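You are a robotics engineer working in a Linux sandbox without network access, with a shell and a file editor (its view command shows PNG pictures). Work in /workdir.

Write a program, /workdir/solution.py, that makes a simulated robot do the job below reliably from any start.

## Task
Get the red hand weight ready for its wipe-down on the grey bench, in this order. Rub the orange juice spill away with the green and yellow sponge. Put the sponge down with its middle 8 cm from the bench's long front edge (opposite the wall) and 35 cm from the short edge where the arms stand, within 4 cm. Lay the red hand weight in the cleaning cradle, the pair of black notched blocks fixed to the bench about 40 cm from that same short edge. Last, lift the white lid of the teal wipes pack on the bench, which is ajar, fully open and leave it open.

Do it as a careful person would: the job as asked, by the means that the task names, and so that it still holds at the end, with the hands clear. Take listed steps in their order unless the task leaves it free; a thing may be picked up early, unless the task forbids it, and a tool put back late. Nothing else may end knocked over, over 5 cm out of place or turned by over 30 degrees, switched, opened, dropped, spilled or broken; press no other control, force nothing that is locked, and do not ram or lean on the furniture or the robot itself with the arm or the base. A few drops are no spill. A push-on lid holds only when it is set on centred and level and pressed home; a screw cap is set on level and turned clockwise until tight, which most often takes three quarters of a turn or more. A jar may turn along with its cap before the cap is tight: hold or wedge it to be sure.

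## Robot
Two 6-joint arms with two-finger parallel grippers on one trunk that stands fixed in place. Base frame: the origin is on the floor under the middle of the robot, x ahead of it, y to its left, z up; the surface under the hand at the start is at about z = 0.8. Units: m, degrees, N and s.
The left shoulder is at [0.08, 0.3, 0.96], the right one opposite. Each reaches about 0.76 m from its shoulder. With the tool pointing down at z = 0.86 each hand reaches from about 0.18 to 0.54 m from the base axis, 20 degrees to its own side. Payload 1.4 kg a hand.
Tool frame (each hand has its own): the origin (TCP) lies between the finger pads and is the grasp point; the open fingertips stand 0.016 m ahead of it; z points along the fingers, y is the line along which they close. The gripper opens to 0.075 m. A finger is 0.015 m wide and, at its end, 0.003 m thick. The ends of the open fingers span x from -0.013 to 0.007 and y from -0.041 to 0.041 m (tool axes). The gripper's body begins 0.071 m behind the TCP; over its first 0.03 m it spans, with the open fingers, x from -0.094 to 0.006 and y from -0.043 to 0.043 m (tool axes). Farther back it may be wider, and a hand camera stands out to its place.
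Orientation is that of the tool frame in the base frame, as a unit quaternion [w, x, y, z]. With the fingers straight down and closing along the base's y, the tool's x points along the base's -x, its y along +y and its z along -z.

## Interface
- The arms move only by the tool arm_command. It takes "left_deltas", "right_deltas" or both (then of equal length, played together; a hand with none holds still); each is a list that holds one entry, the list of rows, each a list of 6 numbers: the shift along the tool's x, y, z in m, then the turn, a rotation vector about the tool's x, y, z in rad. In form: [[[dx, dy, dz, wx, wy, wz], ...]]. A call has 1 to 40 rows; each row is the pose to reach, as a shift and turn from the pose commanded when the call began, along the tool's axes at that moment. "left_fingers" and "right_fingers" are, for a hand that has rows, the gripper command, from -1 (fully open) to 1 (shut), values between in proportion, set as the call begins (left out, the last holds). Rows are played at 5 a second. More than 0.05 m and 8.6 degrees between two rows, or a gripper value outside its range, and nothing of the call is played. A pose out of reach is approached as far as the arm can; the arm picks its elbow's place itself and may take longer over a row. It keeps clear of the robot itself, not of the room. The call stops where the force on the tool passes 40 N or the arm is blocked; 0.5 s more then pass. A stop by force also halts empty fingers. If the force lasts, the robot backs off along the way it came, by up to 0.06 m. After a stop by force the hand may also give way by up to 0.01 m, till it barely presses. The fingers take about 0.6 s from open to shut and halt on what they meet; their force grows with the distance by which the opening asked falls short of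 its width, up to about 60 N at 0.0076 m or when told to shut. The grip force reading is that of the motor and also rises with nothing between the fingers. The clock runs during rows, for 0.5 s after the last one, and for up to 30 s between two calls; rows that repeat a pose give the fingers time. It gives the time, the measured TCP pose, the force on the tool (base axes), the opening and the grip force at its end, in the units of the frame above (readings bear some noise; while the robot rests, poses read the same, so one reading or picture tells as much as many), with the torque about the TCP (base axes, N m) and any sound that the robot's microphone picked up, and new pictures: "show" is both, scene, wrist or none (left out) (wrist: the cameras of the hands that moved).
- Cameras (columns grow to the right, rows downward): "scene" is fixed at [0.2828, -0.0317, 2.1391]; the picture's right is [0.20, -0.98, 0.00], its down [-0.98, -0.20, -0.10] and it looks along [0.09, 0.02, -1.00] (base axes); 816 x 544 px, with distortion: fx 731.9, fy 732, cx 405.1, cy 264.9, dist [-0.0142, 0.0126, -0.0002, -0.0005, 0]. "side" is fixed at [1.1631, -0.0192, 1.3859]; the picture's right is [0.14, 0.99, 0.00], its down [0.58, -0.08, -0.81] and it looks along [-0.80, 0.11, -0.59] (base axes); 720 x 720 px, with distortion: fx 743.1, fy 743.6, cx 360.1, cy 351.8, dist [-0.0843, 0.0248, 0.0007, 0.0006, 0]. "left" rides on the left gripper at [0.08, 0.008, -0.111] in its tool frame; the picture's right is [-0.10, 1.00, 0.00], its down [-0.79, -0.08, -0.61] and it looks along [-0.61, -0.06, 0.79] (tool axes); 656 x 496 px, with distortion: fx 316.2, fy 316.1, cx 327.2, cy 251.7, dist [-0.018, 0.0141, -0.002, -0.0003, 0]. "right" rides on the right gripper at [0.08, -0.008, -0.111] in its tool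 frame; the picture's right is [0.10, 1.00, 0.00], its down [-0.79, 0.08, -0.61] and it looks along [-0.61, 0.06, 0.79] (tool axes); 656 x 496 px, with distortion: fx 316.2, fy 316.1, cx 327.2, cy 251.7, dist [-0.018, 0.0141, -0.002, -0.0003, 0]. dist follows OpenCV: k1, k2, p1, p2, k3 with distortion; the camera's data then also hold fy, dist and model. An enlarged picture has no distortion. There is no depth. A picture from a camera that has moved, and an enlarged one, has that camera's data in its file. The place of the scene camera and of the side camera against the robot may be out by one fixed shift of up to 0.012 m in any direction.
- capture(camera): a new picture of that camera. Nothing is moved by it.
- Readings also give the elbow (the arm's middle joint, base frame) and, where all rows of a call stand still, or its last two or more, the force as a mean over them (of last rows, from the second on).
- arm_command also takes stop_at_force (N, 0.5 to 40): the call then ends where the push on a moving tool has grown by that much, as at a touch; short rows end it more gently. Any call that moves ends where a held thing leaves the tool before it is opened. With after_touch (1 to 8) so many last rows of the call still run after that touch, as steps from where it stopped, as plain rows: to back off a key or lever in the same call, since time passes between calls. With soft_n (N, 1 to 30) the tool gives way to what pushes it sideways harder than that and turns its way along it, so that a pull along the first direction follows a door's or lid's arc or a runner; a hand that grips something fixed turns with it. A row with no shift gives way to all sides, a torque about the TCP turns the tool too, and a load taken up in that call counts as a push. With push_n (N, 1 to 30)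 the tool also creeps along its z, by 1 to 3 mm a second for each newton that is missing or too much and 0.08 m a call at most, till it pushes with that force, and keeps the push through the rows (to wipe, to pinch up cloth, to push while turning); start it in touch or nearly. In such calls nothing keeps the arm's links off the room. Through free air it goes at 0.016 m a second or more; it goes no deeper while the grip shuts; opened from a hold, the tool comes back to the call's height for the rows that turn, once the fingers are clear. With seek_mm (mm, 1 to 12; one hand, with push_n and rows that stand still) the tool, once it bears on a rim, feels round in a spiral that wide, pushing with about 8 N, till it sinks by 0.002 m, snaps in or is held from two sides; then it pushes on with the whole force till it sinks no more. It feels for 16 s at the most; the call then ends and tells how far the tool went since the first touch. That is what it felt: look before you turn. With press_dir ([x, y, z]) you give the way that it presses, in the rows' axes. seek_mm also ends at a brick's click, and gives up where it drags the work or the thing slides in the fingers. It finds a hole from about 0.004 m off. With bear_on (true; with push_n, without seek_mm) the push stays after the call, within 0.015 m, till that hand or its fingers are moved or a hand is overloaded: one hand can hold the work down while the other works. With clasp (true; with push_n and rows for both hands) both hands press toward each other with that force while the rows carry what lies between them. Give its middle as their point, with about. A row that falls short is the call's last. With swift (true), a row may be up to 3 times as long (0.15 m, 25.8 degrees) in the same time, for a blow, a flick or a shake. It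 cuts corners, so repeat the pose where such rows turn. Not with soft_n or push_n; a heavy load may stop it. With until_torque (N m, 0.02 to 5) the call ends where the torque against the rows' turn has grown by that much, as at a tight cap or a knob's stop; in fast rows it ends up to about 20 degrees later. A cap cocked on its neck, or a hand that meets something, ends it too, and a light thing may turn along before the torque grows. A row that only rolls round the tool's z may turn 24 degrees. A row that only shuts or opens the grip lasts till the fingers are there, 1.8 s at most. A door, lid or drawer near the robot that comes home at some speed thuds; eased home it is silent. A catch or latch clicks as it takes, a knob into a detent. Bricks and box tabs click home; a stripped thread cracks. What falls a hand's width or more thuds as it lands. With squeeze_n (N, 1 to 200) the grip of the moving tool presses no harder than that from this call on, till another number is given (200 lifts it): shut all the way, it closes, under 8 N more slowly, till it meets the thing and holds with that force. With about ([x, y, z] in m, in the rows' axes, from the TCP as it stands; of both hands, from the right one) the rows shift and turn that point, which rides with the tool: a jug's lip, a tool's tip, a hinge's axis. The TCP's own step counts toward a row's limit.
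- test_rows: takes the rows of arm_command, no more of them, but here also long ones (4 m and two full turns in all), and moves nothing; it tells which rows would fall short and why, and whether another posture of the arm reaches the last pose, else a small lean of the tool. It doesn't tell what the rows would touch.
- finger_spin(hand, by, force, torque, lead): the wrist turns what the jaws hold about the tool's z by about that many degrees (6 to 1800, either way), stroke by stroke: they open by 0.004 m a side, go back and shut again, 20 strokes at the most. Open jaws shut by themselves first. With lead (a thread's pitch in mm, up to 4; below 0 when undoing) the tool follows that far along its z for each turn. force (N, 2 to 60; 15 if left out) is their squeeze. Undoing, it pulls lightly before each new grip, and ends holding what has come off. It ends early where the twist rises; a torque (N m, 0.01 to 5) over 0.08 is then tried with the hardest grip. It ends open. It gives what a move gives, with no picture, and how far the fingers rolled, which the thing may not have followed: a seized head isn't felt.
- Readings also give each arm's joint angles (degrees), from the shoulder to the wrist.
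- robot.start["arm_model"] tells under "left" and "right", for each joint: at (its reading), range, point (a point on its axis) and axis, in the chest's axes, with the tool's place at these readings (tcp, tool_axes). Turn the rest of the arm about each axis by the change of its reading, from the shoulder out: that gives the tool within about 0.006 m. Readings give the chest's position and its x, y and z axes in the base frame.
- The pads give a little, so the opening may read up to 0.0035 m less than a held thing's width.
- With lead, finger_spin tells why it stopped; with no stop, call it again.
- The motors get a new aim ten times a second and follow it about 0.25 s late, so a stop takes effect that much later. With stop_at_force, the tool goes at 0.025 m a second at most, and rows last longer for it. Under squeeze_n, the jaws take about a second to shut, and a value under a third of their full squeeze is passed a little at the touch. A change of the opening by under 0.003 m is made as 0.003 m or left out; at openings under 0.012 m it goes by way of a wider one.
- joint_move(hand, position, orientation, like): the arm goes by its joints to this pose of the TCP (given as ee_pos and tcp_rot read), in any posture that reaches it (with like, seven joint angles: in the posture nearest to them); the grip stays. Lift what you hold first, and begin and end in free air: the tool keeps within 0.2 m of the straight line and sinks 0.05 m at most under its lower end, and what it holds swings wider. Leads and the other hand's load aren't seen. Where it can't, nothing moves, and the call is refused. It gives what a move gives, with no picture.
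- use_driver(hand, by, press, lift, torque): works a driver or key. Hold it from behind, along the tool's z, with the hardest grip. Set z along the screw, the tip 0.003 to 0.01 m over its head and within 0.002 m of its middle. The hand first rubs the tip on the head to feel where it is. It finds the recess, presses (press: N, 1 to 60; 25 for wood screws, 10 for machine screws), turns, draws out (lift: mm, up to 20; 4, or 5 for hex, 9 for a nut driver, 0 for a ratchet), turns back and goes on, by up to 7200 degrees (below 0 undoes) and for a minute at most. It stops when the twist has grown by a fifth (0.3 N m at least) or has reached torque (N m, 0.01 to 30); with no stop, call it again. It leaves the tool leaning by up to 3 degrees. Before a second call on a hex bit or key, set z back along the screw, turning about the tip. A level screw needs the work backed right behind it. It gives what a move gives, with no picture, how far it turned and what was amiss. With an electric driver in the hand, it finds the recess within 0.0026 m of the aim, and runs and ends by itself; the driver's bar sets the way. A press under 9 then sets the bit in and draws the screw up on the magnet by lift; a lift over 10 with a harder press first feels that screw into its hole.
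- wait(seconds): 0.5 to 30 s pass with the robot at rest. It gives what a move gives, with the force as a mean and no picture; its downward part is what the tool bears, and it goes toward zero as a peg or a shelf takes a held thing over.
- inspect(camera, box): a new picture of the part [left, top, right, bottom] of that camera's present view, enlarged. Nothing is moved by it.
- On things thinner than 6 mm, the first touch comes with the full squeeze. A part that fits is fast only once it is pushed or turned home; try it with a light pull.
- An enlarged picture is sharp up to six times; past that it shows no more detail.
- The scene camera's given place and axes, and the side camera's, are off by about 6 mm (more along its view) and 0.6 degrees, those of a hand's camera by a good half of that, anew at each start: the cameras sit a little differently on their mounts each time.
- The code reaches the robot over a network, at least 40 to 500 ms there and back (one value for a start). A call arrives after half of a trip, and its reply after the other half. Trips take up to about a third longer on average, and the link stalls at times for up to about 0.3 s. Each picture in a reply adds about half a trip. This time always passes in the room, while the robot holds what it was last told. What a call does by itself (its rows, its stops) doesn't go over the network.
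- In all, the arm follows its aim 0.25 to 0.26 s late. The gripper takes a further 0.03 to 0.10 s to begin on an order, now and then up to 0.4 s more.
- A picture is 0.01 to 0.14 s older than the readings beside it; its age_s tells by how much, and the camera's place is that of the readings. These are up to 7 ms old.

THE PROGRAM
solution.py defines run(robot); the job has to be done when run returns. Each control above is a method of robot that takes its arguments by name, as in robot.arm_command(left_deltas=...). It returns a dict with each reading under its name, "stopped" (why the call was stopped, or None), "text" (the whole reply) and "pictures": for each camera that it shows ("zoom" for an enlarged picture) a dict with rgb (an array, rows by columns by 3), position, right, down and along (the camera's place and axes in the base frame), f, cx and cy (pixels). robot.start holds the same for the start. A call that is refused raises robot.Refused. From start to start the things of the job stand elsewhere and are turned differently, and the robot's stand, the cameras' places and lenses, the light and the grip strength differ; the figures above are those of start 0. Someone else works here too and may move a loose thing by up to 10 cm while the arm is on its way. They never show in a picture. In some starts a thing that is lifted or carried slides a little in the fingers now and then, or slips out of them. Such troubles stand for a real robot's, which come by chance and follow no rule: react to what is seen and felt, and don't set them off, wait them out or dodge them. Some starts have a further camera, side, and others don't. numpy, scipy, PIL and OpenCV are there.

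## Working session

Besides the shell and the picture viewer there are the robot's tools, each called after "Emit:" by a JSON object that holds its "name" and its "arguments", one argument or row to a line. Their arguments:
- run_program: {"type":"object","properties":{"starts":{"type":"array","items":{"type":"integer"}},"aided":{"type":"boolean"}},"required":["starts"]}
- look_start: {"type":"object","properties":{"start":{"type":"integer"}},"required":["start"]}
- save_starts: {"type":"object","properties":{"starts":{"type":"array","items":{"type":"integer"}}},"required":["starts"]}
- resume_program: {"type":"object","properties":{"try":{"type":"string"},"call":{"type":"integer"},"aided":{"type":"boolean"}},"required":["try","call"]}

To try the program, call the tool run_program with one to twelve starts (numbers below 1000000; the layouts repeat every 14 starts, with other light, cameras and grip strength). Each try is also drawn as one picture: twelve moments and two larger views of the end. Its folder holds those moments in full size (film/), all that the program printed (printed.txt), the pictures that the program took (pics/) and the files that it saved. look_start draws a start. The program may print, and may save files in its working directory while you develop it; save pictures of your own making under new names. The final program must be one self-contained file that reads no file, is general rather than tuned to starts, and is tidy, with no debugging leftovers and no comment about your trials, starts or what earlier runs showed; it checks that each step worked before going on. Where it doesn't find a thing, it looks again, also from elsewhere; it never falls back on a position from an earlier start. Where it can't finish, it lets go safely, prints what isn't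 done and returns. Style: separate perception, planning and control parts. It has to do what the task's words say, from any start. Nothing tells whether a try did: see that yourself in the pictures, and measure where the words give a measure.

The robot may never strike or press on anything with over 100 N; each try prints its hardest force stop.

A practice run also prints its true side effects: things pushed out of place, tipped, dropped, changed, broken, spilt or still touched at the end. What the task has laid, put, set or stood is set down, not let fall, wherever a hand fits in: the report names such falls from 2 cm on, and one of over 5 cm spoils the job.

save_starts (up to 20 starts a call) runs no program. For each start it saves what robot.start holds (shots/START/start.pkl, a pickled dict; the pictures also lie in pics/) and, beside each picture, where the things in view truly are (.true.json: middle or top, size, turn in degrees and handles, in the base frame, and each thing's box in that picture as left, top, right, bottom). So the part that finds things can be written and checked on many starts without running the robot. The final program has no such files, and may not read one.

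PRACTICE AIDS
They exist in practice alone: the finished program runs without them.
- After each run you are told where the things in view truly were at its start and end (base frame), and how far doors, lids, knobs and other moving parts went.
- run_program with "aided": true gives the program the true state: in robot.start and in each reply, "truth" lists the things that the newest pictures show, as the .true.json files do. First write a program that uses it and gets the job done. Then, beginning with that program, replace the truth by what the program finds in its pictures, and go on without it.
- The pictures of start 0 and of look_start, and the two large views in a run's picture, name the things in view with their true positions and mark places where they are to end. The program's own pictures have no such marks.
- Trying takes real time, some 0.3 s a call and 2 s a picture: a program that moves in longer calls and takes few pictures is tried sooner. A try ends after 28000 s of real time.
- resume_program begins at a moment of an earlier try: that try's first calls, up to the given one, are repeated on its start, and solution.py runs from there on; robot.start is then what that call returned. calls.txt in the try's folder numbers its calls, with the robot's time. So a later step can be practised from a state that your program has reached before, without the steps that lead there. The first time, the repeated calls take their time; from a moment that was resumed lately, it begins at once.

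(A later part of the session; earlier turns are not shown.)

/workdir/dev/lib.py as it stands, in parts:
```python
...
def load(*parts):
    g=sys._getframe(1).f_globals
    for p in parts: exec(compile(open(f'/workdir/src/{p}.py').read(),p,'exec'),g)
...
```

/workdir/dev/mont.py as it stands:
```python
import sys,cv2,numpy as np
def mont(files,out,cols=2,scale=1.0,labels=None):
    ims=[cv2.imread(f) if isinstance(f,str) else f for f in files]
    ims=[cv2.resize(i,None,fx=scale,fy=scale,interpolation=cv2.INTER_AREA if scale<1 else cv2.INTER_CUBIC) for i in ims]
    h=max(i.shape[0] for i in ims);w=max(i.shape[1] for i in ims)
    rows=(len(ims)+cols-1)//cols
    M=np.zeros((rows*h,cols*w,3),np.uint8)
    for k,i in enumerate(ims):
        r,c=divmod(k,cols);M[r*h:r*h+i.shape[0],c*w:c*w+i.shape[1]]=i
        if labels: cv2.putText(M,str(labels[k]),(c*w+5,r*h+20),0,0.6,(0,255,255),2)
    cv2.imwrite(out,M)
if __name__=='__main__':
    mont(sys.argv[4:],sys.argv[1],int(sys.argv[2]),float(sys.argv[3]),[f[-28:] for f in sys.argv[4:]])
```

```bash
cd /workdir && cat src/e_arm.py src/z_dev.py
```

```text
# ---------------------------------------------------------------- control: arms and cameras

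class Setback(Exception):
    """An action went wrong in a way that a fresh look and another attempt may mend."""


class Link:
    """The robot and its latest readings."""

    def __init__(self, robot):
        self.robot = robot
        self.readings = dict(robot.start)

    def call(self, control, **arguments):
        reply = getattr(self.robot, control)(**arguments)
        self.readings.update(reply)
        return reply

    def view(self, camera):
        return View(self.call("capture", camera=camera)["pictures"][camera])

    def close_view(self, camera, point, radius):
        """An enlarged view round a point from a fixed camera."""
        picture = self.robot.start["pictures"][camera]
        local = np.array([picture[axis] for axis in ("right", "down", "along")]) @ (point - picture["position"])
        middle = local[:2] / local[2] * picture["f"] + [picture["cx"], picture["cy"]]
        size = np.array(picture["rgb"].shape[1::-1])
        half = np.minimum(radius * picture["f"] / local[2] * size / size.min(), size / 2 - 1)
        middle = np.clip(middle, half, size - 1 - half)
        box = [int(value) for value in (*(middle - half), *(middle + half))]
        return View(self.call("inspect", camera=camera, box=box)["pictures"]["zoom"])


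class Arm:
    """One arm. Its soft joints rest off their aim, so each move is aimed beyond its goal by the present droop."""

    SOFTNESS = np.array([0.0, 0.8, 0.8, 1.5, 1.5, 1.5])

    def __init__(self, link, side):
        self.link, self.side = link, side
        self.model = Kinematics(link.robot.start, side)
        self.aim = self.read_pose
        self.mount, self.mount_contrast = find_mount(View(link.robot.start["pictures"][side]), self.pose, self.width)
        self.held, self.hold = None, None

    def reading(self, name):
        return self.link.readings[f"{self.side}_{name}"]

    @property
    def read_pose(self):
        return pose(self.reading("ee_pos"), Rotation.from_quat(np.roll(self.reading("tcp_rot"), -1)).as_matrix())

    @property
    def pose(self):
        return nudged(self.read_pose, self.model.error)

    @property
    def posture(self):
        return self.model.solve(self.read_pose)[0]

    @property
    def droop(self):
        return self.model.solve(self.aim)[0] - self.posture

    @property
    def width(self):
        return self.reading("width")

    @property
    def lift_force(self):
        return self.reading("wrist_force")[2]

    def points(self):
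        """The hand and what it holds, in the tool frame."""
        held = self.held.at(self.hold) if self.held else []
        return np.vstack([hand_points(self.width), *held])

    def send(self, targets, opening=None):
        """Plays tool poses as they are, and gives the reason if the robot stopped short."""
        for first in range(0, len(targets), 25):
            chunk = targets[first:first + 25]
            steps = [inverse(self.aim) @ T for T in chunk]
            rows = [np.r_[step[:3, 3], Rotation.from_matrix(step[:3, :3]).as_rotvec()].tolist() for step in steps]
            arguments = {f"{self.side}_deltas": [rows]}
            if opening is not None:
                arguments[f"{self.side}_fingers"] = 1 - 2 * opening / OPEN
            reply = self.link.call("arm_command", **arguments)
            self.aim = self.read_pose if reply["stopped"] else chunk[-1]
            if reply["stopped"]:
                return reply["stopped"]
        return None

    def aim_through(self, postures, pace):
        """Aims the joints through the postures, at most pace (m) a row."""
        postures = np.clip(postures, self.model.low + [1, 1, 6, 1, 1, 1], self.model.high - 1)
        corners = [self.model.solve(self.aim)[0], *postures]
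        dense = np.vstack([between(a, b, 2 + int(abs(b - a).max())) for a, b in zip(corners, corners[1:])])
        poses = [self.model.forward(q) for q in dense]
        steps = np.array([difference(A, B) for A, B in zip(poses, poses[1:])])
        lengths = np.maximum(np.linalg.norm(steps[:, :3], axis=1) / pace, np.linalg.norm(steps[:, 3:], axis=1) / min(5 * pace, 0.1))
        way = np.r_[0, np.cumsum(lengths + 1e-9)]
        marks = np.linspace(0, way[-1], 1 + math.ceil(way[-1]))[1:]
        stopped = self.send([self.model.forward(q) for q in np.column_stack([np.interp(marks, way, joint) for joint in dense.T])])
        if stopped:
            raise Setback(stopped)

    def follow(self, poses, pace=0.012, droop=None):
        """Takes the tool along straight lines through the poses."""
        corners, postures = [self.pose, *poses], []
        for A, B in zip(corners, corners[1:]):
            step = difference(A, B)
            shares = np.linspace(0, 1, 2 + int(np.linalg.norm(step[:3]) / 0.01))[1:]
            postures += [self.model.reach(nudged(A, share * step))[0] for share in shares]
        self.aim_through(np.array(postures) + (self.droop if droop is None else droop), pace)

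    def settle(self, T, tolerance=0.002):
        for _ in range(4):
            step = difference(self.pose, T)
            if np.linalg.norm(step[:3]) < tolerance and np.linalg.norm(step[3:]) < 10 * tolerance:
                break
            self.follow([T])

    def travel(self, T, room):
        """Goes to the pose over whatever is in the way."""
        route = np.array(plan_route(self.model, room, self.posture, self.model.reach(T)[0], self.points()))
        load = 10 if self.held is WEIGHT else 0
        sags = np.array([self.sag(q, load) for q in route]) - self.sag(route[0], load)
        self.aim_through(route + self.droop + sags, 0.016 if self.held else 0.028)

    def sag(self, q, load):
        """How far the joints give under a load (N) at the TCP."""
        height = self.model.forward(q)[2, 3]
        levers = np.array([self.model.forward(q + turn)[2, 3] - height for turn in np.eye(6)]) / math.radians(1)
        return self.SOFTNESS * levers * load

    def set_fingers(self, opening):
        """Closing on something soft can end the call early, so it is given twice if need be."""
        if self.send([self.aim] * 4, opening):
            self.send([self.aim] * 4, opening)

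    def view(self):
        """The hand camera's view, with its place mended by where it shows the open fingers."""
        view = self.link.view(self.side)
        view.frame = self.pose @ inverse(self.read_pose) @ view.frame
        if self.width > 0.055:
            mount, contrast = find_mount(view, self.pose, self.width)
            if contrast > self.mount_contrast:
                self.mount, self.mount_contrast = mount, contrast
        view.frame = self.pose @ self.mount
        return view

    def sight(self, shape, T):
        """Learns from the hand camera where the tool truly is against a thing at T; gives the size of the correction."""
        step = register(self.view(), self.pose, self.width, shape, T)
        if step is None:
            raise Setback(f"the {shape.name} is not where it was seen")
        self.model.error = self.model.error + step * [1, 1, 1, 0, 0, 1]
        return np.linalg.norm(step[:3])

    def lower(self, T, force, depth=0.025):
        """Sinks straight toward T until what is under the hand bears so much force (N), at most depth past T."""
        self.follow([above(T, 0.022)], pace=0.008)
        free = self.lift_force
        while self.pose[2, 3] > T[2, 3] - depth:
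            before = self.pose[2, 3]
            self.follow([above(T, before - T[2, 3] - 0.005)], pace=0.005)
            if self.lift_force > free + force:
                return
            free = min(free, self.lift_force)
        raise Setback("nothing was felt under the hand")


# ---- development logging
import pickle, time, traceback
LOG = []
def _fmt(v):
    if isinstance(v, np.ndarray):
        if v.shape == (4, 4): return f"T({(v[:3,3]).round(3).tolist()} yaw {yaw_of(v):.0f})"
        return str(v.round(4).tolist()) if v.size < 8 else f"arr{v.shape}"
    if isinstance(v, Plan): return f"Plan({v.ease:.2f} t{v.tilt} l{v.lean})"
    if isinstance(v, Shape): return v.name
    if isinstance(v, Arm): return v.side
    if isinstance(v, float): return f"{v:.3f}"
    return str(v) if isinstance(v, (int, str, bool, type(None))) else '.'
STATE = {}
def _trace(cls, name, show):
    f = getattr(cls, name)
    def g(self, *a, **k):
        link = self.link; n0 = STATE.get('n', 0)
        if show == 'pre': print(f"[{n0}|{link.readings['clock']:.0f}s] {name}", *map(_fmt, a))
        r = f(self, *a, **k)
        if show != 'pre': print(f"   [{STATE.get('n',0)}] {name}", show(self, a, r))
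        return r
    setattr(cls, name, g)
def _arm(x): return f"p {x.pose[:3,3].round(3)} F {x.reading('wrist_force')} w {x.width} g {x.reading('finger_force')}"
def _err(x): return f"err {(x.model.error[:3]*1000).round(1)} {math.degrees(x.model.error[5]):.1f}"
for _n in ('move_weight', 'turn_sponge', 'use_sponge', 'wipe', 'cradle_weight', 'open_lid'): _trace(Job, _n, 'pre')
_trace(Job, 'survey', lambda s, a, r: ' '.join(f"{k.name} {_fmt(v)}" for k, v in s.scene.things.items()) + f" cradle {_fmt(s.scene.cradle)} goal {s.scene.sponge_goal()[:2].round(3)}")
_trace(Job, 'look_for_spill', lambda s, a, r: (np.ptp(s.scene.spill, axis=0)[:2].round(3), s.scene.spill.mean(axis=0)[:2].round(3)) if len(s.scene.spill) else 'clean')
_trace(Job, 'approach', lambda s, a, r: f"{_fmt(r)} q {a[0].model.reach(r.poses[0])[0].round()} tilt {math.degrees(math.acos(-r.poses[0][2,2])):.0f}")
_trace(Job, 'lift', lambda s, a, r: _arm(a[0]))
_trace(Job, 'hover', lambda s, a, r: f"{_arm(a[0])} off {(difference(a[0].pose, above(a[1], HOVER))[:3]*1000).round()}")
_trace(Job, 'locate_held', lambda s, a, r: f"{r} {_err(a[0])}")
_trace(Arm, 'sight', lambda s, a, r: f"{_err(s)} mount {(s.mount[:3,3]*1000).round(1)} {STATE.get('reg')}")
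_trace(Arm, 'lower', lambda s, a, r: f"{_arm(s)} off {(difference(a[0], s.pose)[:3]*1000).round(1)}")
_trace(Arm, 'set_fingers', lambda s, a, r: f"{a[0]} {_arm(s)}")
_register = register
def register(view, tool, width, shape, T):
    r = _register(view, tool, width, shape, T)
    STATE['reg'] = f"misfit {getattr(view,'misfit',-1):.2f} rot {None if r is None else np.degrees(r[3:]).round(1)}"
    if r is None: print('   register failed', STATE['reg'])
    LOG.append(dict(kind='reg', n=STATE['n'], tool=tool, width=width, shape=shape.name, T=T, frame=view.frame, step=r))
    return r
_call = Link.call
def call(self, control, **k):
    r = _call(self, control, **k); STATE['n'] = STATE.get('n', 0) + 1
    if r.get('stopped'): print('   STOP', STATE['n'], r['stopped'][:150])
    for key in r:
        if 'reach' in key: print('   REACH', STATE['n'], key, str(r[key])[:200])
    LOG.append(dict(kind=control, n=STATE['n'], args=k, pictures=r.get('pictures'), truth=r.get('truth'), read={a: b for a, b in self.readings.items() if a not in ('pictures', 'truth', 'text', 'arm_model')}))
    return r
Link.call = call
_send = Arm.send
def send(self, targets, opening=None):
    r = _send(self, targets, opening)
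    LOG.append(dict(kind='send', n=STATE['n'], side=self.side, aim=self.aim, read=self.read_pose, held=self.held and self.held.name, F=self.reading('wrist_force'), M=self.reading('wrist_torque'), error=self.model.error, last=[self.model.solve(T)[0] for T in targets[-3:]]))
    return r
Arm.send = send
_run = run
def run(robot):
    t0 = time.time()
    try: _run(robot)
    except Exception: traceback.print_exc()
    print('calls', STATE.get('n'), 'real', round(time.time() - t0))
    pickle.dump(LOG, open('log.pkl', 'wb'))
```

```bash
cd /workdir && cat src/f_job.py
```

```text
# ---------------------------------------------------------------- control: the job

class Impossible(Exception):
    """The job can't be taken any further."""


class Job:
    PARKS = {"left": tool_pose([0.3, 0.5, 1.0], 40, 20), "right": tool_pose([0.3, -0.3, 1.02], 0, 20)}
    LOOKOUTS = {"left": tool_pose([0.3, 0.24, 1.08], -25, 0), "right": tool_pose([0.3, -0.16, 1.08], 25, 0)}

    def __init__(self, robot):
        self.link = Link(robot)
        self.left, self.right = Arm(self.link, "left"), Arm(self.link, "right")
        self.cameras = [camera for camera in ("scene", "side") if camera in robot.start["pictures"]]
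        self.scene = None
        self.lid_open = False

    # Looking

    def views(self):
        """Views of the whole bench, each from another place."""
        for camera in self.cameras:
            yield self.link.view(camera)
        for arm in (self.left, self.right):
            self.go_high(arm, self.LOOKOUTS[arm.side])
            view = arm.view()
            self.park(arm)
            yield view

    def survey(self):
        """Finds the things anew, with the arms out of the way."""
        things = {}
        for view in self.views():
            if self.scene is None:
                cradle = find_cradle(view)
                bench = None if cradle is None else find_bench(view, cradle)
                if bench is None:
                    continue
                self.scene = Scene(bench, cradle, {}, np.zeros((0, 3)))
            for shape in (SPONGE, WEIGHT, PACK):
                T = None if shape in things else find(view, shape, lambda point: self.scene.on_bench(point, -0.02))
                if T is not None:
                    things[shape] = facing_arms(T) if shape is PACK else T
            if len(things) == 3:
                self.scene.things = things
                return
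        raise Setback("not everything was found")

    def look_for_spill(self):
        """Looks closely round the juice as last seen, or over the whole bench if it has not been seen yet."""
        scene = self.scene
        covered = [part for shape, T in scene.things.items() for part in shape.at(T)]
        covered.append(np.vstack([apply(lid_pose(scene.things[PACK], angle), LID_RIM) for angle in (0, 60, LID_OPEN)]))
        covered += [apply(arm.pose, arm.points()) for arm in (self.left, self.right) if arm.held]
        if self.stain is None:
            for view in self.views():
                scene.spill = find_spill(view, lambda point: scene.on_bench(point) and point[1] > scene.cradle[1, 3] - 0.15, covered)
                if len(scene.spill):
                    self.stain = scene.spill.mean(axis=0)
                    return
            raise Impossible("the spill was not found")
        view = self.link.close_view(self.cameras[0], self.stain, 0.16)
        scene.spill = find_spill(view, lambda point: np.linalg.norm(point - self.stain) < 0.12, covered)

    def locate_held(self, arm):
        """Sees from above where the held thing is, and makes the arm's idea of its place agree."""
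        expected = arm.pose @ arm.hold
        for camera in self.cameras:
            view = self.link.close_view(camera, expected[:3, 3], 0.15)
            mask = mask_near(view, arm.held, expected, 60)
            hand = grown(view.paint([apply(arm.pose, hand_points(arm.width))]), 40)
            T, misfit = fit_on_plane(view, arm.held, mask, expected, hand & grown(view.mask("black") & (1 - mask), 2))
            step = difference(expected, T)
            if misfit < 0.003 and mask.sum() > 0.35 * view.paint(arm.held.at(T)).sum() and np.linalg.norm(step[:3]) < 0.05:
                turn = np.r_[0, 0, 0, 0, 0, step[5]]
                arm.model.error = arm.model.error + turn
                arm.model.error = arm.model.error + np.r_[T[:3, 3] - (arm.pose @ arm.hold)[:3, 3], 0, 0, 0]
                return True
        return False

    # Moving

    def go_high(self, arm, T):
        start, end = arm.posture, arm.model.solve(T)[0]
        if abs(end - start).max() > 8:
            route = [arm.model.raised(q, BENCH_Z + 0.19) for q in between(start, end, 30)]
            arm.aim_through(np.array(route + [end]) + arm.droop, 0.03)

    def park(self, arm):
        self.go_high(arm, self.PARKS[arm.side])
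        arm.model.error = arm.model.error * [1, 1, 1, 0, 0, 0]

    def approach(self, arm, shape, make_plan, opening):
        """Brings the open hand to just short of a grasp, looking and planning again on the way."""
        arm.set_fingers(opening)
        plan = make_plan()
        for _ in range(3):
            if plan.ease < LEAST_EASE:
                raise Setback(f"the {shape.name} can't be reached")
            arm.travel(far_view(plan.poses[0]), Room(self.scene))
            arm.sight(shape, self.scene.things[shape])
            plan = make_plan()
            if plan.ease > LEAST_EASE and abs(arm.model.reach(far_view(plan.poses[0]))[0] - arm.posture).max() < 30:
                break
        for _ in range(3):
            arm.settle(near_view(plan.poses[0]))
            if arm.sight(shape, self.scene.things[shape]) < 0.006:
                break
        return plan

    def take(self, arm, shape, make_plan):
        plan = self.approach(arm, shape, make_plan, OPEN if shape is SPONGE else AROUND_HANDLE)
        grasp = plan.poses[0]
        arm.settle(backed(grasp, 0.045))
        for distance in (0.028, 0.012):
            arm.follow([backed(grasp, distance)], pace=0.008)
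        arm.settle(grasp)
        arm.set_fingers(ON_SPONGE if shape is SPONGE else SHUT)
        arm.held, arm.hold = shape, plan.hold
        self.check_grip(arm)
        self.scene = self.scene.without(shape)
        self.lift(arm, HOVER + 0.01)
        self.check_grip(arm)
        return plan

    def lift(self, arm, height):
        top = above(arm.pose, height)
        if arm.held is WEIGHT:
            arm.follow([above(arm.pose, 0.01)], pace=0.006, droop=arm.droop + arm.sag(arm.posture, 10))
        arm.follow([top], pace=0.01)
        arm.settle(top, 0.008)

    def check_grip(self, arm):
        force = arm.reading("finger_force")
        if not (force > 1.5 and arm.width > 0.025 if arm.held is SPONGE else 0.018 < arm.width < 0.037):
            shape, arm.held = arm.held, None
            raise Setback(f"the {shape.name} is not in the fingers")

    def hover(self, arm, place):
        """Carries the held thing to above a place."""
        arm.travel(above(place, HOVER), Room(self.scene))
        arm.settle(above(place, HOVER), 0.005)
        self.check_grip(arm)
        if self.locate_held(arm):
            arm.settle(above(place, HOVER), 0.003)

    def release(self, arm):
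        """Opens, and draws the hand clear the way its fingers allow."""
        shape, arm.held = arm.held, None
        arm.set_fingers(OFF_HANDLE if shape is WEIGHT else OPEN)
        if shape is WEIGHT:
            arm.follow([backed(arm.pose, 0.055)], pace=0.008)
        arm.follow([above(arm.pose, 0.03 if shape is WEIGHT else HOVER)])

    def lay_weight(self, arm, place, tolerance):
        """Sets the weight down at the tool pose place; if it lands off by more than tolerance it is lifted again."""
        self.hover(arm, place)
        for attempts_left in (2, 1, 0):
            arm.lower(place, 3)
            arm.follow([arm.pose], pace=0.006, droop=arm.droop - arm.sag(arm.posture, 7))
            self.locate_held(arm)
            step = difference(arm.pose, place)
            if not attempts_left or np.linalg.norm(step[:2]) < tolerance and abs(step[5]) < 12 * tolerance:
                break
            self.lift(arm, 0.03)
            arm.settle(above(place, HOVER), 0.003)
        self.release(arm)

    # The steps

    def move_weight(self, target):
        arm, scene = self.left, self.scene
        plan = self.take(arm, WEIGHT, lambda: plan_weight_move(arm.model, scene, arm.posture, target))
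        self.lay_weight(arm, plan.poses[1], 0.02)

    def turn_sponge(self):
        arm = self.left
        plan = self.approach(arm, SPONGE, lambda: plan_sponge_turn(arm.model, self.scene, arm.posture), OPEN)
        arm.set_fingers(SHUT)
        arm.follow([above(plan.poses[0], 0.025)])
        arm.settle(plan.poses[0])
        arm.follow(plan.poses[1:], pace=0.006)
        arm.follow([above(backed(arm.pose, 0.02), 0.04)])

    def use_sponge(self):
        """Wipes up what is left of the juice and puts the sponge at its goal, or first makes that possible."""
        arm, scene = self.left, self.scene
        ease = plan_sponge_grasp(arm.model, scene, arm.posture).ease
        if ease < GOOD_EASE:
            turned = plan_sponge_turn(arm.model, scene, arm.posture).ease
            if max(ease, turned) < min(GOOD_EASE, rate_sponge(arm.model, scene.without(WEIGHT), arm.posture) - 0.15):
                target = plan_staging(arm.model, self.right.model, scene, arm.posture, True)
                if target is not None:
                    return self.move_weight(target)
            if turned > max(LEAST_EASE, ease + 0.2):
                return self.turn_sponge()
        self.take(arm, SPONGE, lambda: plan_sponge_grasp(arm.model, scene, arm.posture))
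        for press in (0.006, 0.01, 0.014):
            if not len(self.scene.spill):
                break
            self.wipe(arm, press)
            arm.travel(above(tool_pose(self.scene.sponge_goal(), 0, 35), 0.1), Room(self.scene))
            self.look_for_spill()
        place = plan_sponge_put(arm.model, self.scene, arm.hold, self.scene.sponge_goal()).poses[0]
        self.hover(arm, place)
        arm.lower(place, 1.5)
        self.release(arm)

    def wipe(self, arm, press):
        strokes = plan_wipe(arm.model, self.scene, arm.hold).poses
        self.hover(arm, strokes[0])
        arm.lower(strokes[0], 2)
        level = arm.pose[2, 3] - strokes[0][2, 3]
        arm.follow([above(T, level - press) for T in strokes], pace=0.011)
        self.lift(arm, HOVER)
        self.check_grip(arm)

    def cradle_weight(self):
        arm, scene = self.right, self.scene
        if plan_weight_grasp(arm.model, scene, arm.posture).ease < GOOD_EASE:
            target = plan_staging(self.left.model, arm.model, scene, self.left.posture, False)
            if target is not None and self.stagings < 3:
                self.stagings += 1
                return self.move_weight(target)
        grasp = self.take(arm, WEIGHT, lambda: plan_weight_grasp(arm.model, scene, arm.posture))
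        put = flattest(cradle_puts(arm.model, self.scene)[grasp.tilt], grasp.lean)
        self.lay_weight(arm, put.poses[0], 0.007)

    def open_lid(self):
        arm = max((self.right, self.left), key=lambda arm: plan_lid(arm.model, self.scene).ease)
        view, entry, *arc = plan_lid(arm.model, self.scene).poses
        arm.set_fingers(SHUT)
        arm.travel(view, Room(self.scene))
        for _ in range(3):
            arm.settle(view)
            if arm.sight(PACK, self.scene.things[PACK]) < 0.008:
                break
        arm.settle(entry)
        arm.settle(arc[0], 0.003)
        for first in range(1, len(arc), 5):
            arm.follow(arc[first:first + 5], pace=0.007)
        arm.follow([above(backed(arm.pose, 0.03), 0.03)])
        self.scene.lid = LID_OPEN
        arm.travel(view, Room(self.scene))
        arm.view()
        self.lid_open = True

    def open_steps(self):
        """The steps that the last survey shows as not done, in their order."""
        scene = self.scene
        seated = difference(scene.cradle @ SEAT, scene.things[WEIGHT])
        off = scene.cradle[:3, :3].T @ seated[:3]
        done = [not len(scene.spill),
                np.linalg.norm(scene.things[SPONGE][:3, 3] - scene.sponge_goal()) < 0.028,
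                abs(off[0]) < 0.012 and abs(off[1]) < 0.018 and abs(wrap(math.degrees(seated[5]), 180)) < 10,
                self.lid_open]
        steps = [("wipe up the spill", self.use_sponge), ("put the sponge down at its place", self.use_sponge),
                 ("lay the weight in the cradle", self.cradle_weight), ("open the lid", self.open_lid)]
        return [step for step, is_done in zip(steps, done) if not is_done]

    def let_go(self, arm):
        """Sets down whatever the hand still holds, and gets the arm out of the way."""
        if arm.held:
            try:
                self.check_grip(arm)
                arm.lower(above(arm.pose, BENCH_Z + arm.held.rest - (arm.pose @ arm.hold)[2, 3]), 3)
                self.release(arm)
            except Setback:
                arm.held = None
        if arm.pose[2, 3] < BENCH_Z + 0.07 and SHUT + 0.003 < arm.width < OFF_HANDLE + 0.01:
            arm.set_fingers(OPEN)
        self.park(arm)

    def run(self):
        self.stain, self.stagings = None, 0
        for _ in range(14):
            try:
                for arm in (self.left, self.right):
                    self.let_go(arm)
                self.survey()
                self.look_for_spill()
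                steps = self.open_steps()
                if not steps:
                    return
                steps[0][1]()
            except Setback as setback:
                print("Trying again:", setback)


def run(robot):
    Job(robot).run()
```

Emit:
{"name": "run_program", "arguments": {
  "starts": [1],
  "aided": true
}}

```text
start 1: the program ran to its end; ended at 216 s after 125 calls; force stops 0; side effects: none; picture: runs/008_start1/film.png
truly, at the start (base frame, m): sponge middle [0.555, 0.287, 0.816]; cleaning bench top top [0.98, -0.04, 0.8], turned 90.0 degrees; hand weight middle [0.352, 0.177, 0.826], turned 151.0 degrees; right cleaning cradle top [0.68, -0.06, 0.804], turned 90.0 degrees; bench wipes pack lid middle [0.437, -0.045, 0.873], turned to 30.0 degrees (shut 0.0, open 150.0); dial middle [0.48, -0.33, 0.848], turned to 0.3 degrees (shut 0.0, open 355.0); kitchen timer middle [0.48, -0.33, 0.817], turned -180.0 degrees; paper cup middle [0.36, -0.33, 0.856], turned 90.0 degrees; kitchen scale tare button middle [0.745, -0.214, 0.819], slid to -0.0 (shut 0.0, open 0.002); wipes pack middle [0.43, -0.045, 0.823], turned 180.0 degrees; kitchen scale middle [0.8, -0.3, 0.809], turned 180.0 degrees
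truly, at the end (base frame, m): sponge middle [0.63, 0.277, 0.816]; cleaning bench top top [0.98, -0.04, 0.8], turned 90.0 degrees; hand weight middle [0.68, -0.07, 0.832], turned 180.0 degrees; right cleaning cradle top [0.68, -0.06, 0.804], turned 90.0 degrees; bench wipes pack lid middle [0.502, -0.045, 0.869], turned to 142.3 degrees (shut 0.0, open 150.0); paper cup middle [0.36, -0.33, 0.856], turned 90.0 degrees; dial middle [0.48, -0.33, 0.848], turned to 0.3 degrees (shut 0.0, open 355.0); kitchen timer middle [0.48, -0.33, 0.817], turned -180.0 degrees; wet wipe middle [0.432, -0.045, 0.834], its own corners [[0.45, 0.035, 0.833], [0.414, 0.035, 0.834], [0.413, -0.125, 0.834], [0.449, -0.125, 0.833]], 39% lying open; wipes pack middle [0.431, -0.045, 0.823], turned 180.0 degrees
truly, parts that move: bench wipes pack lid turns from 0 (shut) to 150 (open) degrees: 30 at the start, 30 to 142.3 on the way, 142.3 at the end; dial turns from 0 (shut) to 355 (open) degrees: 0.3 at the start, 0.3 to 0.3 on the way, 0.3 at the end; kitchen scale tare button slides from 0 (shut) to 2 (open) mm: -0 at the start, -0 to -0 on the way, -0 at the end; right bench drawer slides from 0 (shut) to 360 (open) mm: 0 at the start, 0 to 0 on the way, 0 at the end; middle bench drawer slides from 0 (shut) to 360 (open) mm: 0 at the start, 0 to 0 on the way, 0 at the end
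 g 6.0 off [ 1.1 -0.1  2.2]
   [43] lift p [0.598 0.141 0.867] F [-0.6, 1.0, -0.9] w 0.0388 g 4.9
   [45] look_for_spill clean
   [49] locate_held True err [11.9 -7.1 -7.4] -2.6
   [49] hover p [0.621 0.271 0.867] F [2.7, -0.8, 1.7] w 0.0388 g 5.7 off [1. 2. 1.]
   [56] lower p [0.624 0.273 0.824] F [-1.5, -0.5, 3.4] w 0.039 g 6.0 off [2.2 0.2 1.3]
   [57] set_fingers 0.075 p [0.623 0.273 0.823] F [-1.6, -0.3, 2.7] w 0.075 g 0.0
   [60] survey sponge T([0.635, 0.288, 0.816] yaw 179) weight T([0.355, 0.184, 0.826] yaw 62) pack T([0.434, -0.04, 0.8] yaw 90) cradle T([0.685, -0.052, 0.8] yaw 90) goal [0.635 0.272]
   [61] look_for_spill clean
[61|106s] cradle_weight
   [62] set_fingers 0.06 p [ 0.302 -0.301  1.02 ] F [1.3, 0.6, 1.1] w 0.06 g 0.0
   [64] sight err [ 8.3 -9.4 -8.3] 2.4 mount [  80.6   -7.2 -109.5] misfit 0.88 rot [-3.3 -0.4  2.4]
   [67] sight err [ 8.3 -9.6 -9.7] 2.5 mount [  80.6   -7.2 -109.5] misfit 1.25 rot [-4.3 -1.1  0.2]
   [67] approach Plan(0.75 t35 l12) q [ 56.  51.  68.  25. -12.   4.] tilt 37
   [78] set_fingers 0.0 p [0.354 0.184 0.826] F [3.2, 3.8, 0.9] w 0.0286 g 59.9
   [81] lift p [0.354 0.181 0.88 ] F [-0.9, -2.5, -12.1] w 0.0286 g 60.1
   [85] locate_held True err [ 4.   1.7 -9.7] 4.5
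   STOP 86 stopped in row 2 (right hand): the arm was blocked; the commanded pose is now the measured one
Trying again: stopped in row 2 (right hand): the arm was blocked; the commanded pose is now the measured one
   [89] lower p [ 0.665 -0.061  0.839] F [3.9, 1.1, -2.2] w 0.0286 g 59.9 off [ 0.3 -0.2 11.3]
   [90] set_fingers 0.044 p [ 0.677 -0.057  0.853] F [-0.5, -0.3, -1.5] w 0.0436 g 0.1
   [94] survey sponge T([0.635, 0.288, 0.816] yaw 179) weight T([0.688, -0.062, 0.826] yaw 91) pack T([0.435, -0.04, 0.8] yaw 90) cradle T([0.685, -0.052, 0.8] yaw 90) goal [0.635 0.272]
   [95] look_for_spill clean
[95|169s] open_lid
   [96] set_fingers 0.0 p [ 0.293 -0.302  0.999] F [2.3, 1.3, 0.9] w 0.0 g 46.3
   [100] sight err [ 17.8  -0.5 -10. ] 1.8 mount [  80.6   -7.2 -109.5] misfit 1.06 rot [-5.2  3.2  1.8]
   [104] sight err [ 22.  -16.4 -18.1] 5.4 mount [  80.6   -7.2 -109.5] misfit 0.69 rot [-3.8 -0.7  3.7]
   [109] sight err [ 19.2 -14.4 -16.2] 4.4 mount [  80.6   -7.2 -109.5] misfit 0.91 rot [-4.3 -0.4 -1. ]
   [124] survey sponge T([0.635, 0.288, 0.816] yaw 179) weight T([0.687, -0.062, 0.826] yaw 90) pack T([0.436, -0.04, 0.8] yaw 90) cradle T([0.685, -0.052, 0.8] yaw 90) goal [0.635 0.272]
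   [125] look_for_spill clean
calls 125 real 730
```

```bash
cd /workdir && cat runs/008_start1/printed.txt; ls runs/008_start1 runs/008_start1/pics
```

```text
   [3] survey sponge T([0.559, 0.298, 0.816] yaw 145) weight T([0.355, 0.184, 0.826] yaw 62) pack T([0.435, -0.04, 0.8] yaw 90) cradle T([0.685, -0.052, 0.8] yaw 90) goal [0.635 0.272]
   [4] look_for_spill (array([0.077, 0.09 ]), array([0.605, 0.148]))
[4|7s] use_sponge
   [5] set_fingers 0.075 p [0.3   0.503 1.   ] F [2.5, 1.6, 1.3] w 0.075 g 0.0
   [7] sight err [  9.3   7.1 -10.4] -1.7 mount [  73.7    6.9 -102.1] misfit 0.44 rot [ 1.8 -2.6 -1.7]
   [12] sight err [ 9.1  7.4 -7.4] -1.6 mount [  73.7    6.9 -102.1] misfit 0.52 rot [ 1.6 -2.7  0. ]
   [12] approach Plan(0.92 t0.0 l0.0) q [ 3. 38. 91. 26. 17. 32.] tilt 30
   [20] set_fingers 0.038 p [0.551 0.306 0.824] F [-1.9, 0.4, 1.6] w 0.039 g 6.1
   [22] lift p [0.552 0.305 0.882] F [8.3, 1.4, -0.3] w 0.0388 g 5.3
[22|38s] wipe left 0.006
   [26] locate_held True err [11.9 -4.8 -7.4] -2.3
   [29] hover p [0.594 0.202 0.867] F [4.2, -1.1, -0.7] w 0.0388 g 5.4 off [0. 0. 1.]
   [38] lower p [0.596 0.202 0.825] F [-0.3, 0.4, 3.2] w 0.0388 g 6.0 off [ 1.1 -0.1  2.2]
   [43] lift p [0.598 0.141 0.867] F [-0.6, 1.0, -0.9] w 0.0388 g 4.9
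   [45] look_for_spill clean
   [49] locate_held True err [11.9 -7.1 -7.4] -2.6
   [49] hover p [0.621 0.271 0.867] F [2.7, -0.8, 1.7] w 0.0388 g 5.7 off [1. 2. 1.]
   [56] lower p [0.624 0.273 0.824] F [-1.5, -0.5, 3.4] w 0.039 g 6.0 off [2.2 0.2 1.3]
   [57] set_fingers 0.075 p [0.623 0.273 0.823] F [-1.6, -0.3, 2.7] w 0.075 g 0.0
   [60] survey sponge T([0.635, 0.288, 0.816] yaw 179) weight T([0.355, 0.184, 0.826] yaw 62) pack T([0.434, -0.04, 0.8] yaw 90) cradle T([0.685, -0.052, 0.8] yaw 90) goal [0.635 0.272]
   [61] look_for_spill clean
[61|106s] cradle_weight
   [62] set_fingers 0.06 p [ 0.302 -0.301  1.02 ] F [1.3, 0.6, 1.1] w 0.06 g 0.0
   [64] sight err [ 8.3 -9.4 -8.3] 2.4 mount [  80.6   -7.2 -109.5] misfit 0.88 rot [-3.3 -0.4  2.4]
   [67] sight err [ 8.3 -9.6 -9.7] 2.5 mount [  80.6   -7.2 -109.5] misfit 1.25 rot [-4.3 -1.1  0.2]
   [67] approach Plan(0.75 t35 l12) q [ 56.  51.  68.  25. -12.   4.] tilt 37
   [78] set_fingers 0.0 p [0.354 0.184 0.826] F [3.2, 3.8, 0.9] w 0.0286 g 59.9
   [81] lift p [0.354 0.181 0.88 ] F [-0.9, -2.5, -12.1] w 0.0286 g 60.1
   [85] locate_held True err [ 4.   1.7 -9.7] 4.5
   STOP 86 stopped in row 2 (right hand): the arm was blocked; the commanded pose is now the measured one
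Trying again: stopped in row 2 (right hand): the arm was blocked; the commanded pose is now the measured one
   [89] lower p [ 0.665 -0.061  0.839] F [3.9, 1.1, -2.2] w 0.0286 g 59.9 off [ 0.3 -0.2 11.3]
   [90] set_fingers 0.044 p [ 0.677 -0.057  0.853] F [-0.5, -0.3, -1.5] w 0.0436 g 0.1
   [94] survey sponge T([0.635, 0.288, 0.816] yaw 179) weight T([0.688, -0.062, 0.826] yaw 91) pack T([0.435, -0.04, 0.8] yaw 90) cradle T([0.685, -0.052, 0.8] yaw 90) goal [0.635 0.272]
   [95] look_for_spill clean
[95|169s] open_lid
   [96] set_fingers 0.0 p [ 0.293 -0.302  0.999] F [2.3, 1.3, 0.9] w 0.0 g 46.3
   [100] sight err [ 17.8  -0.5 -10. ] 1.8 mount [  80.6   -7.2 -109.5] misfit 1.06 rot [-5.2  3.2  1.8]
   [104] sight err [ 22.  -16.4 -18.1] 5.4 mount [  80.6   -7.2 -109.5] misfit 0.69 rot [-3.8 -0.7  3.7]
   [109] sight err [ 19.2 -14.4 -16.2] 4.4 mount [  80.6   -7.2 -109.5] misfit 0.91 rot [-4.3 -0.4 -1. ]
   [124] survey sponge T([0.635, 0.288, 0.816] yaw 179) weight T([0.687, -0.062, 0.826] yaw 90) pack T([0.436, -0.04, 0.8] yaw 90) cradle T([0.685, -0.052, 0.8] yaw 90) goal [0.635 0.272]
   [125] look_for_spill clean
calls 125 real 730
runs/008_start1:
calls.txt
film
film.png
log.pkl
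pics
printed.txt
solution.py

runs/008_start1/pics:
000_left.json
000_left.png
000_right.json
000_right.png
000_scene.json
000_scene.png
000_side.json
000_side.png
004_scene.json
004_scene.png
005_scene.json
005_scene.png
009_left.json
009_left.png
015_left.json
015_left.png
032_zoom.json
032_zoom.png
033_zoom.json
033_zoom.png
059_zoom.json
059_zoom.png
062_zoom.json
062_zoom.png
063_zoom.json
063_zoom.png
077_scene.json
077_scene.png
078_zoom.json
078_zoom.png
082_right.json
082_right.png
085_right.json
085_right.png
107_zoom.json
107_zoom.png
118_scene.json
118_scene.png
119_zoom.json
119_zoom.png
125_right.json
125_right.png
129_right.json
129_right.png
135_right.json
135_right.png
150_right.json
150_right.png
152_scene.json
152_scene.png
153_zoom.json
153_zoom.png
```

View /workdir/runs/008_start1/film.png

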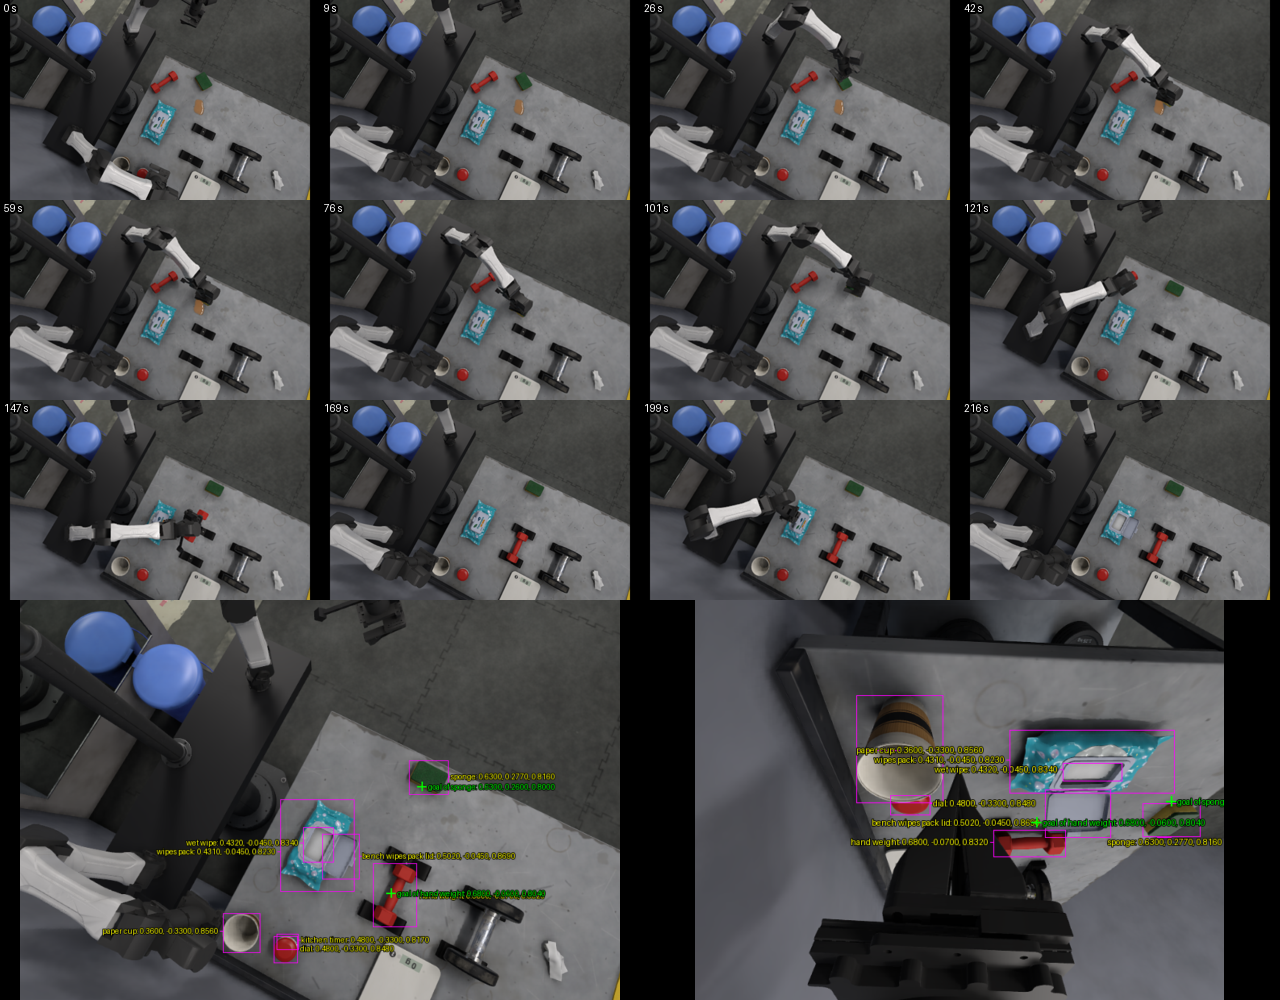

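```bash
cd /workdir && sed -n 1,200p runs/008_start1/calls.txt | cut -c1-220 | sed -n 75,125p; cat > dev/showlog.py <<'E'
import sys,pickle,numpy as np
sys.path.insert(0,'dev')
from lib import *
np.set_printoptions(precision=3,suppress=True,linewidth=200)
S=load()
L=pickle.load(open(sys.argv[1]+'/log.pkl','rb'))
a,b=int(sys.argv[2]),int(sys.argv[3])
for e in L:
    if a<=e['n']<=b:
        if e['kind']=='send':
            s=e['side']; 
            print('   send',e['n'],s,'aim',e['aim'][:3,3],'read',e['read'][:3,3],'F',e['F'],'M',e['M'],'qaim',e['last'][-1].round(1),e['held'])
        elif e['kind']=='arm_command':
            s='left' if 'left_deltas' in e['args'] else 'right'
            print(e['n'],e['read']['clock'],'rows',len(e['args'][s+'_deltas'][0]),'q',e['read'][s+'_joint angles'],e['read'].get('stopped'))
        else: print(e['n'],e['kind'])
E
cat dev/lib.py; python3 dev/showlog.py runs/008_start1 76 94
```

```text
75 129.9 s arm_command
76 130.9 s arm_command
77 132.1 s arm_command
78 134.1 s arm_command
79 137.6 s arm_command
80 139.7 s arm_command
81 141.0 s arm_command
82 147.2 s arm_command
83 150.1 s arm_command
84 151.4 s arm_command
85 151.8 s inspect
86 154.0 s arm_command
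87 155.3 s arm_command
88 156.6 s arm_command
89 157.9 s arm_command
90 159.8 s arm_command
91 162.1 s arm_command
92 163.6 s arm_command
93 168.6 s arm_command
94 169.0 s capture
95 169.9 s inspect
96 172.1 s arm_command
97 175.9 s arm_command
98 177.4 s arm_command
99 178.5 s arm_command
100 178.9 s capture
101 180.5 s arm_command
102 181.6 s arm_command
103 182.7 s arm_command
104 183.1 s capture
105 184.7 s arm_command
106 185.8 s arm_command
107 186.9 s arm_command
108 188.0 s arm_command
109 188.4 s capture
110 190.6 s arm_command
111 191.7 s arm_command
112 192.8 s arm_command
113 193.9 s arm_command
114 195.4 s arm_command
115 196.5 s arm_command
116 198.8 s arm_command
117 201.1 s arm_command
118 203.6 s arm_command
119 205.5 s arm_command
120 207.4 s arm_command
121 210.1 s arm_command
122 210.5 s capture
123 214.2 s arm_command
124 214.6 s capture
125 215.5 s inspect
import pickle,json,glob,os,sys,time
sys.path.insert(0,'/workdir/dev')
from mont import mont
def load(*parts):
    g=sys._getframe(1).f_globals
    for p in parts: exec(compile(open(f'/workdir/src/{p}.py').read(),p,'exec'),g)
def shot(k):
    s=pickle.load(open(f'/workdir/shots/{k}/start.pkl','rb')); T={}
    for f in glob.glob(f'/workdir/shots/{k}/pics/*.true.json'):
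        for t in json.load(open(f))['things']: T[t['name']]=t
    return s,T
76 130.9 rows 1 q [56.2, 51.6, 0.0, 68.2, 24.7, 78.5, 4.4] None
   send 76 right aim [0.345 0.193 0.832] read [0.347 0.194 0.836] F [3.2, 3.9, 2.6] M [-0.12, -0.02, -0.01] qaim [ 56.3  51.8  68.6  24.6 -11.4   4.6] None
77 132.1 rows 1 q [56.1, 51.6, 0.0, 68.2, 24.8, 78.5, 4.4] None
   send 77 right aim [0.345 0.191 0.833] read [0.348 0.194 0.836] F [0.7, 1.5, -0.3] M [0.06, -0.09, 0.03] qaim [ 56.2  51.5  68.6  25.3 -11.7   4.4] None
78 134.1 rows 4 q [56.2, 51.6, 0.0, 68.2, 25.0, 78.2, 4.5] None
   send 78 right aim [0.345 0.191 0.833] read [0.346 0.194 0.836] F [3.2, 3.8, 0.9] M [-0.04, 0.05, 0.0] qaim [ 56.2  51.5  68.6  25.3 -11.7   4.4] None
79 137.6 rows 13 q [56.1, 51.1, 0.0, 67.5, 27.1, 78.6, 4.2] None
   send 79 right aim [0.357 0.212 0.907] read [0.346 0.19  0.841] F [1.9, 1.3, -12.3] M [0.31, -0.08, 0.03] qaim [ 56.2  46.5  64.8  25.5 -12.1   4.5] weight
80 139.7 rows 6 q [56.0, 49.1, 0.0, 61.2, 36.8, 78.9, 4.3] None
   send 80 right aim [0.354 0.211 0.957] read [0.345 0.186 0.882] F [-2.5, -4.3, -12.1] M [0.23, -0.15, 0.01] qaim [ 56.2  44.   58.2  33.7 -12.6   4.9] weight
81 141.0 rows 2 q [56.2, 48.8, 0.0, 60.4, 36.7, 78.7, 4.5] None
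   send 81 right aim [0.354 0.218 0.967] read [0.346 0.19  0.889] F [-0.9, -2.5, -12.1] M [0.1, -0.1, -0.01] qaim [ 56.3  43.5  58.   32.  -13.3   5.1] weight
82 147.2 rows 25 q [29.5, 47.9, 0.0, 56.6, 25.4, 72.5, -53.0] None
83 150.1 rows 10 q [21.8, 55.0, 0.0, 56.0, 21.2, 70.7, -69.4] None
   send 83 right aim [ 0.697 -0.028  1.   ] read [ 0.664 -0.041  0.904] F [-17.4, -6.9, -10.9] M [0.08, -0.1, -0.01] qaim [ 21.7  51.7  52.6  12.1 -19.9 -71. ] weight
84 151.4 rows 2 q [21.6, 58.1, 0.0, 55.5, 18.3, 71.3, -70.6] None
   send 84 right aim [ 0.709 -0.03   0.983] read [ 0.673 -0.042  0.882] F [-13.7, -4.5, -9.5] M [0.11, -0.06, 0.0] qaim [ 21.4  54.7  51.8   9.  -18.8 -72.5] weight
85 inspect
86 154.0 rows 2 q [20.8, 59.5, 0.0, 56.3, 22.3, 73.1, -69.3] stopped in row 2 (right hand): the arm was blocked; the commanded pose is now the measured one
   send 86 right aim [ 0.661 -0.062  0.849] read [ 0.661 -0.062  0.849] F [2.3, 0.5, -3.3] M [-0.03, 0.1, -0.09] qaim [ 20.5  54.4  52.    8.3 -17.4 -72.1] weight
87 155.3 rows 2 q [20.8, 59.4, 0.0, 56.3, 22.4, 73.1, -69.3] None
   send 87 right aim [ 0.661 -0.062  0.859] read [ 0.661 -0.062  0.85 ] F [-0.8, 0.0, -6.4] M [0.16, -0.02, -0.12] qaim [ 20.8  58.8  55.2  24.1 -16.9 -69.3] weight
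88 156.6 rows 2 q [20.9, 59.4, 0.0, 56.3, 22.3, 73.1, -69.3] None
   send 88 right aim [ 0.661 -0.062  0.854] read [ 0.661 -0.061  0.849] F [6.7, 3.1, -3.9] M [0.13, 0.13, -0.07] qaim [ 20.8  59.2  55.6  23.3 -16.9 -69.3] weight
89 157.9 rows 2 q [20.8, 59.5, 0.0, 56.3, 22.3, 73.1, -69.4] None
   send 89 right aim [ 0.661 -0.063  0.849] read [ 0.661 -0.062  0.848] F [3.9, 1.1, -2.2] M [0.05, 0.19, -0.07] qaim [ 20.7  59.6  55.9  22.7 -16.9 -69.4] weight
90 159.8 rows 4 q [20.7, 59.5, 0.0, 55.5, 19.5, 73.1, -70.2] None
   send 90 right aim [ 0.661 -0.063  0.849] read [ 0.673 -0.058  0.862] F [-0.5, -0.3, -1.5] M [0.0, 0.08, -0.08] qaim [ 20.7  59.6  55.9  22.7 -16.9 -69.4] None
91 162.1 rows 7 q [18.9, 46.3, 0.0, 70.6, 16.1, 71.7, -71.7] None
   send 91 right aim [ 0.634 -0.093  0.886] read [ 0.649 -0.086  0.908] F [8.8, 3.5, -0.4] M [-0.06, 0.13, -0.07] qaim [ 18.6  47.3  70.   21.4 -18.4 -70.9] None
92 163.6 rows 3 q [18.8, 43.9, 0.0, 69.4, 20.0, 71.6, -71.7] None
   send 92 right aim [ 0.634 -0.093  0.916] read [ 0.644 -0.088  0.931] F [-0.7, 0.2, -2.2] M [-0.01, -0.07, -0.06] qaim [ 18.6  45.9  65.6  27.2 -18.4 -70.9] None
93 168.6 rows 20 q [-2.7, -18.7, 0.0, 113.8, 63.7, 86.7, -2.4] None
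   send 93 right aim [ 0.284 -0.3    1.027] read [ 0.291 -0.303  1.009] F [4.6, -0.2, 4.6] M [0.02, 0.08, 0.1] qaim [ -0.2 -13.  104.5  74.   -0.1   0.8] None
94 capture
```

```bash
cd /workdir && cat dev/build.sh && cat > dev/exp.sh <<'E'
#!/bin/sh
# usage: sh dev/exp.sh src/x_foo.py : library + experiment tail
cd /workdir
cat src/a_geom.py src/b_see.py src/c_find.py src/d_plan.py src/e_arm.py src/f_job.py "$1" > solution.py
E
python3 - <<'E'
import pickle,numpy as np
L=pickle.load(open('/workdir/runs/008_start1/log.pkl','rb'))
for e in L:
    if e['kind']=='send' and e['n']==81: print(e['aim'].tolist())
    if e['kind']=='arm_command' and e['n'] in(84,86): print(e['args'])
print([k for k in L[0]['read']])
E
```

```text
cd /workdir; cat src/a_geom.py src/b_see.py src/c_find.py src/d_plan.py src/e_arm.py src/f_job.py $([ "$1" = final ] || echo src/z_dev.py) > solution.py; python3 -c "import ast;ast.parse(open('solution.py').read())"; wc -l solution.py
[[-0.4609263596943342, -0.8649273035389942, 0.1986143260988336, 0.3541302526676346], [-0.5358993572618771, 0.44967192722766247, 0.714567727195727, 0.21760699979925452], [-0.7073604242712738, 0.22292581155201482, -0.6707796305185774, 0.9673742193297955], [0.0, 0.0, 0.0, 1.0]]
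{'right_deltas': [[[0.007620639369366633, 0.0028884790377083913, 0.006808001587939511, 0.010615024488500492, 0.009549965654912222, -0.014843130202139518], [0.015255414673305878, 0.0058254851687125075, 0.013579260851400866, 0.021233800823515357, 0.019128038081890033, -0.029711049839997755]]]}
{'right_deltas': [[[0.005991310822098556, -0.00421300987116302, -0.0028864942302203184, 0.013254164684499416, 0.015533311330096238, 0.004540902849998653], [0.01198066396901104, -0.008420571258984877, -0.005784981294134323, 0.026542042131472942, 0.03106152533131495, 0.009077730222674952]]]}
['stopped', 'clock', 'left_ee_pos', 'left_tcp_rot', 'left_wrist_force', 'left_wrist_torque', 'left_width', 'left_finger_force', 'left_joint angles', 'left_elbow', 'right_ee_pos', 'right_tcp_rot', 'right_wrist_force', 'right_wrist_torque', 'right_width', 'right_finger_force', 'right_joint angles', 'right_elbow', 'chest position', 'chest axes', "left joints allow a turn about the tool's z of"]
```

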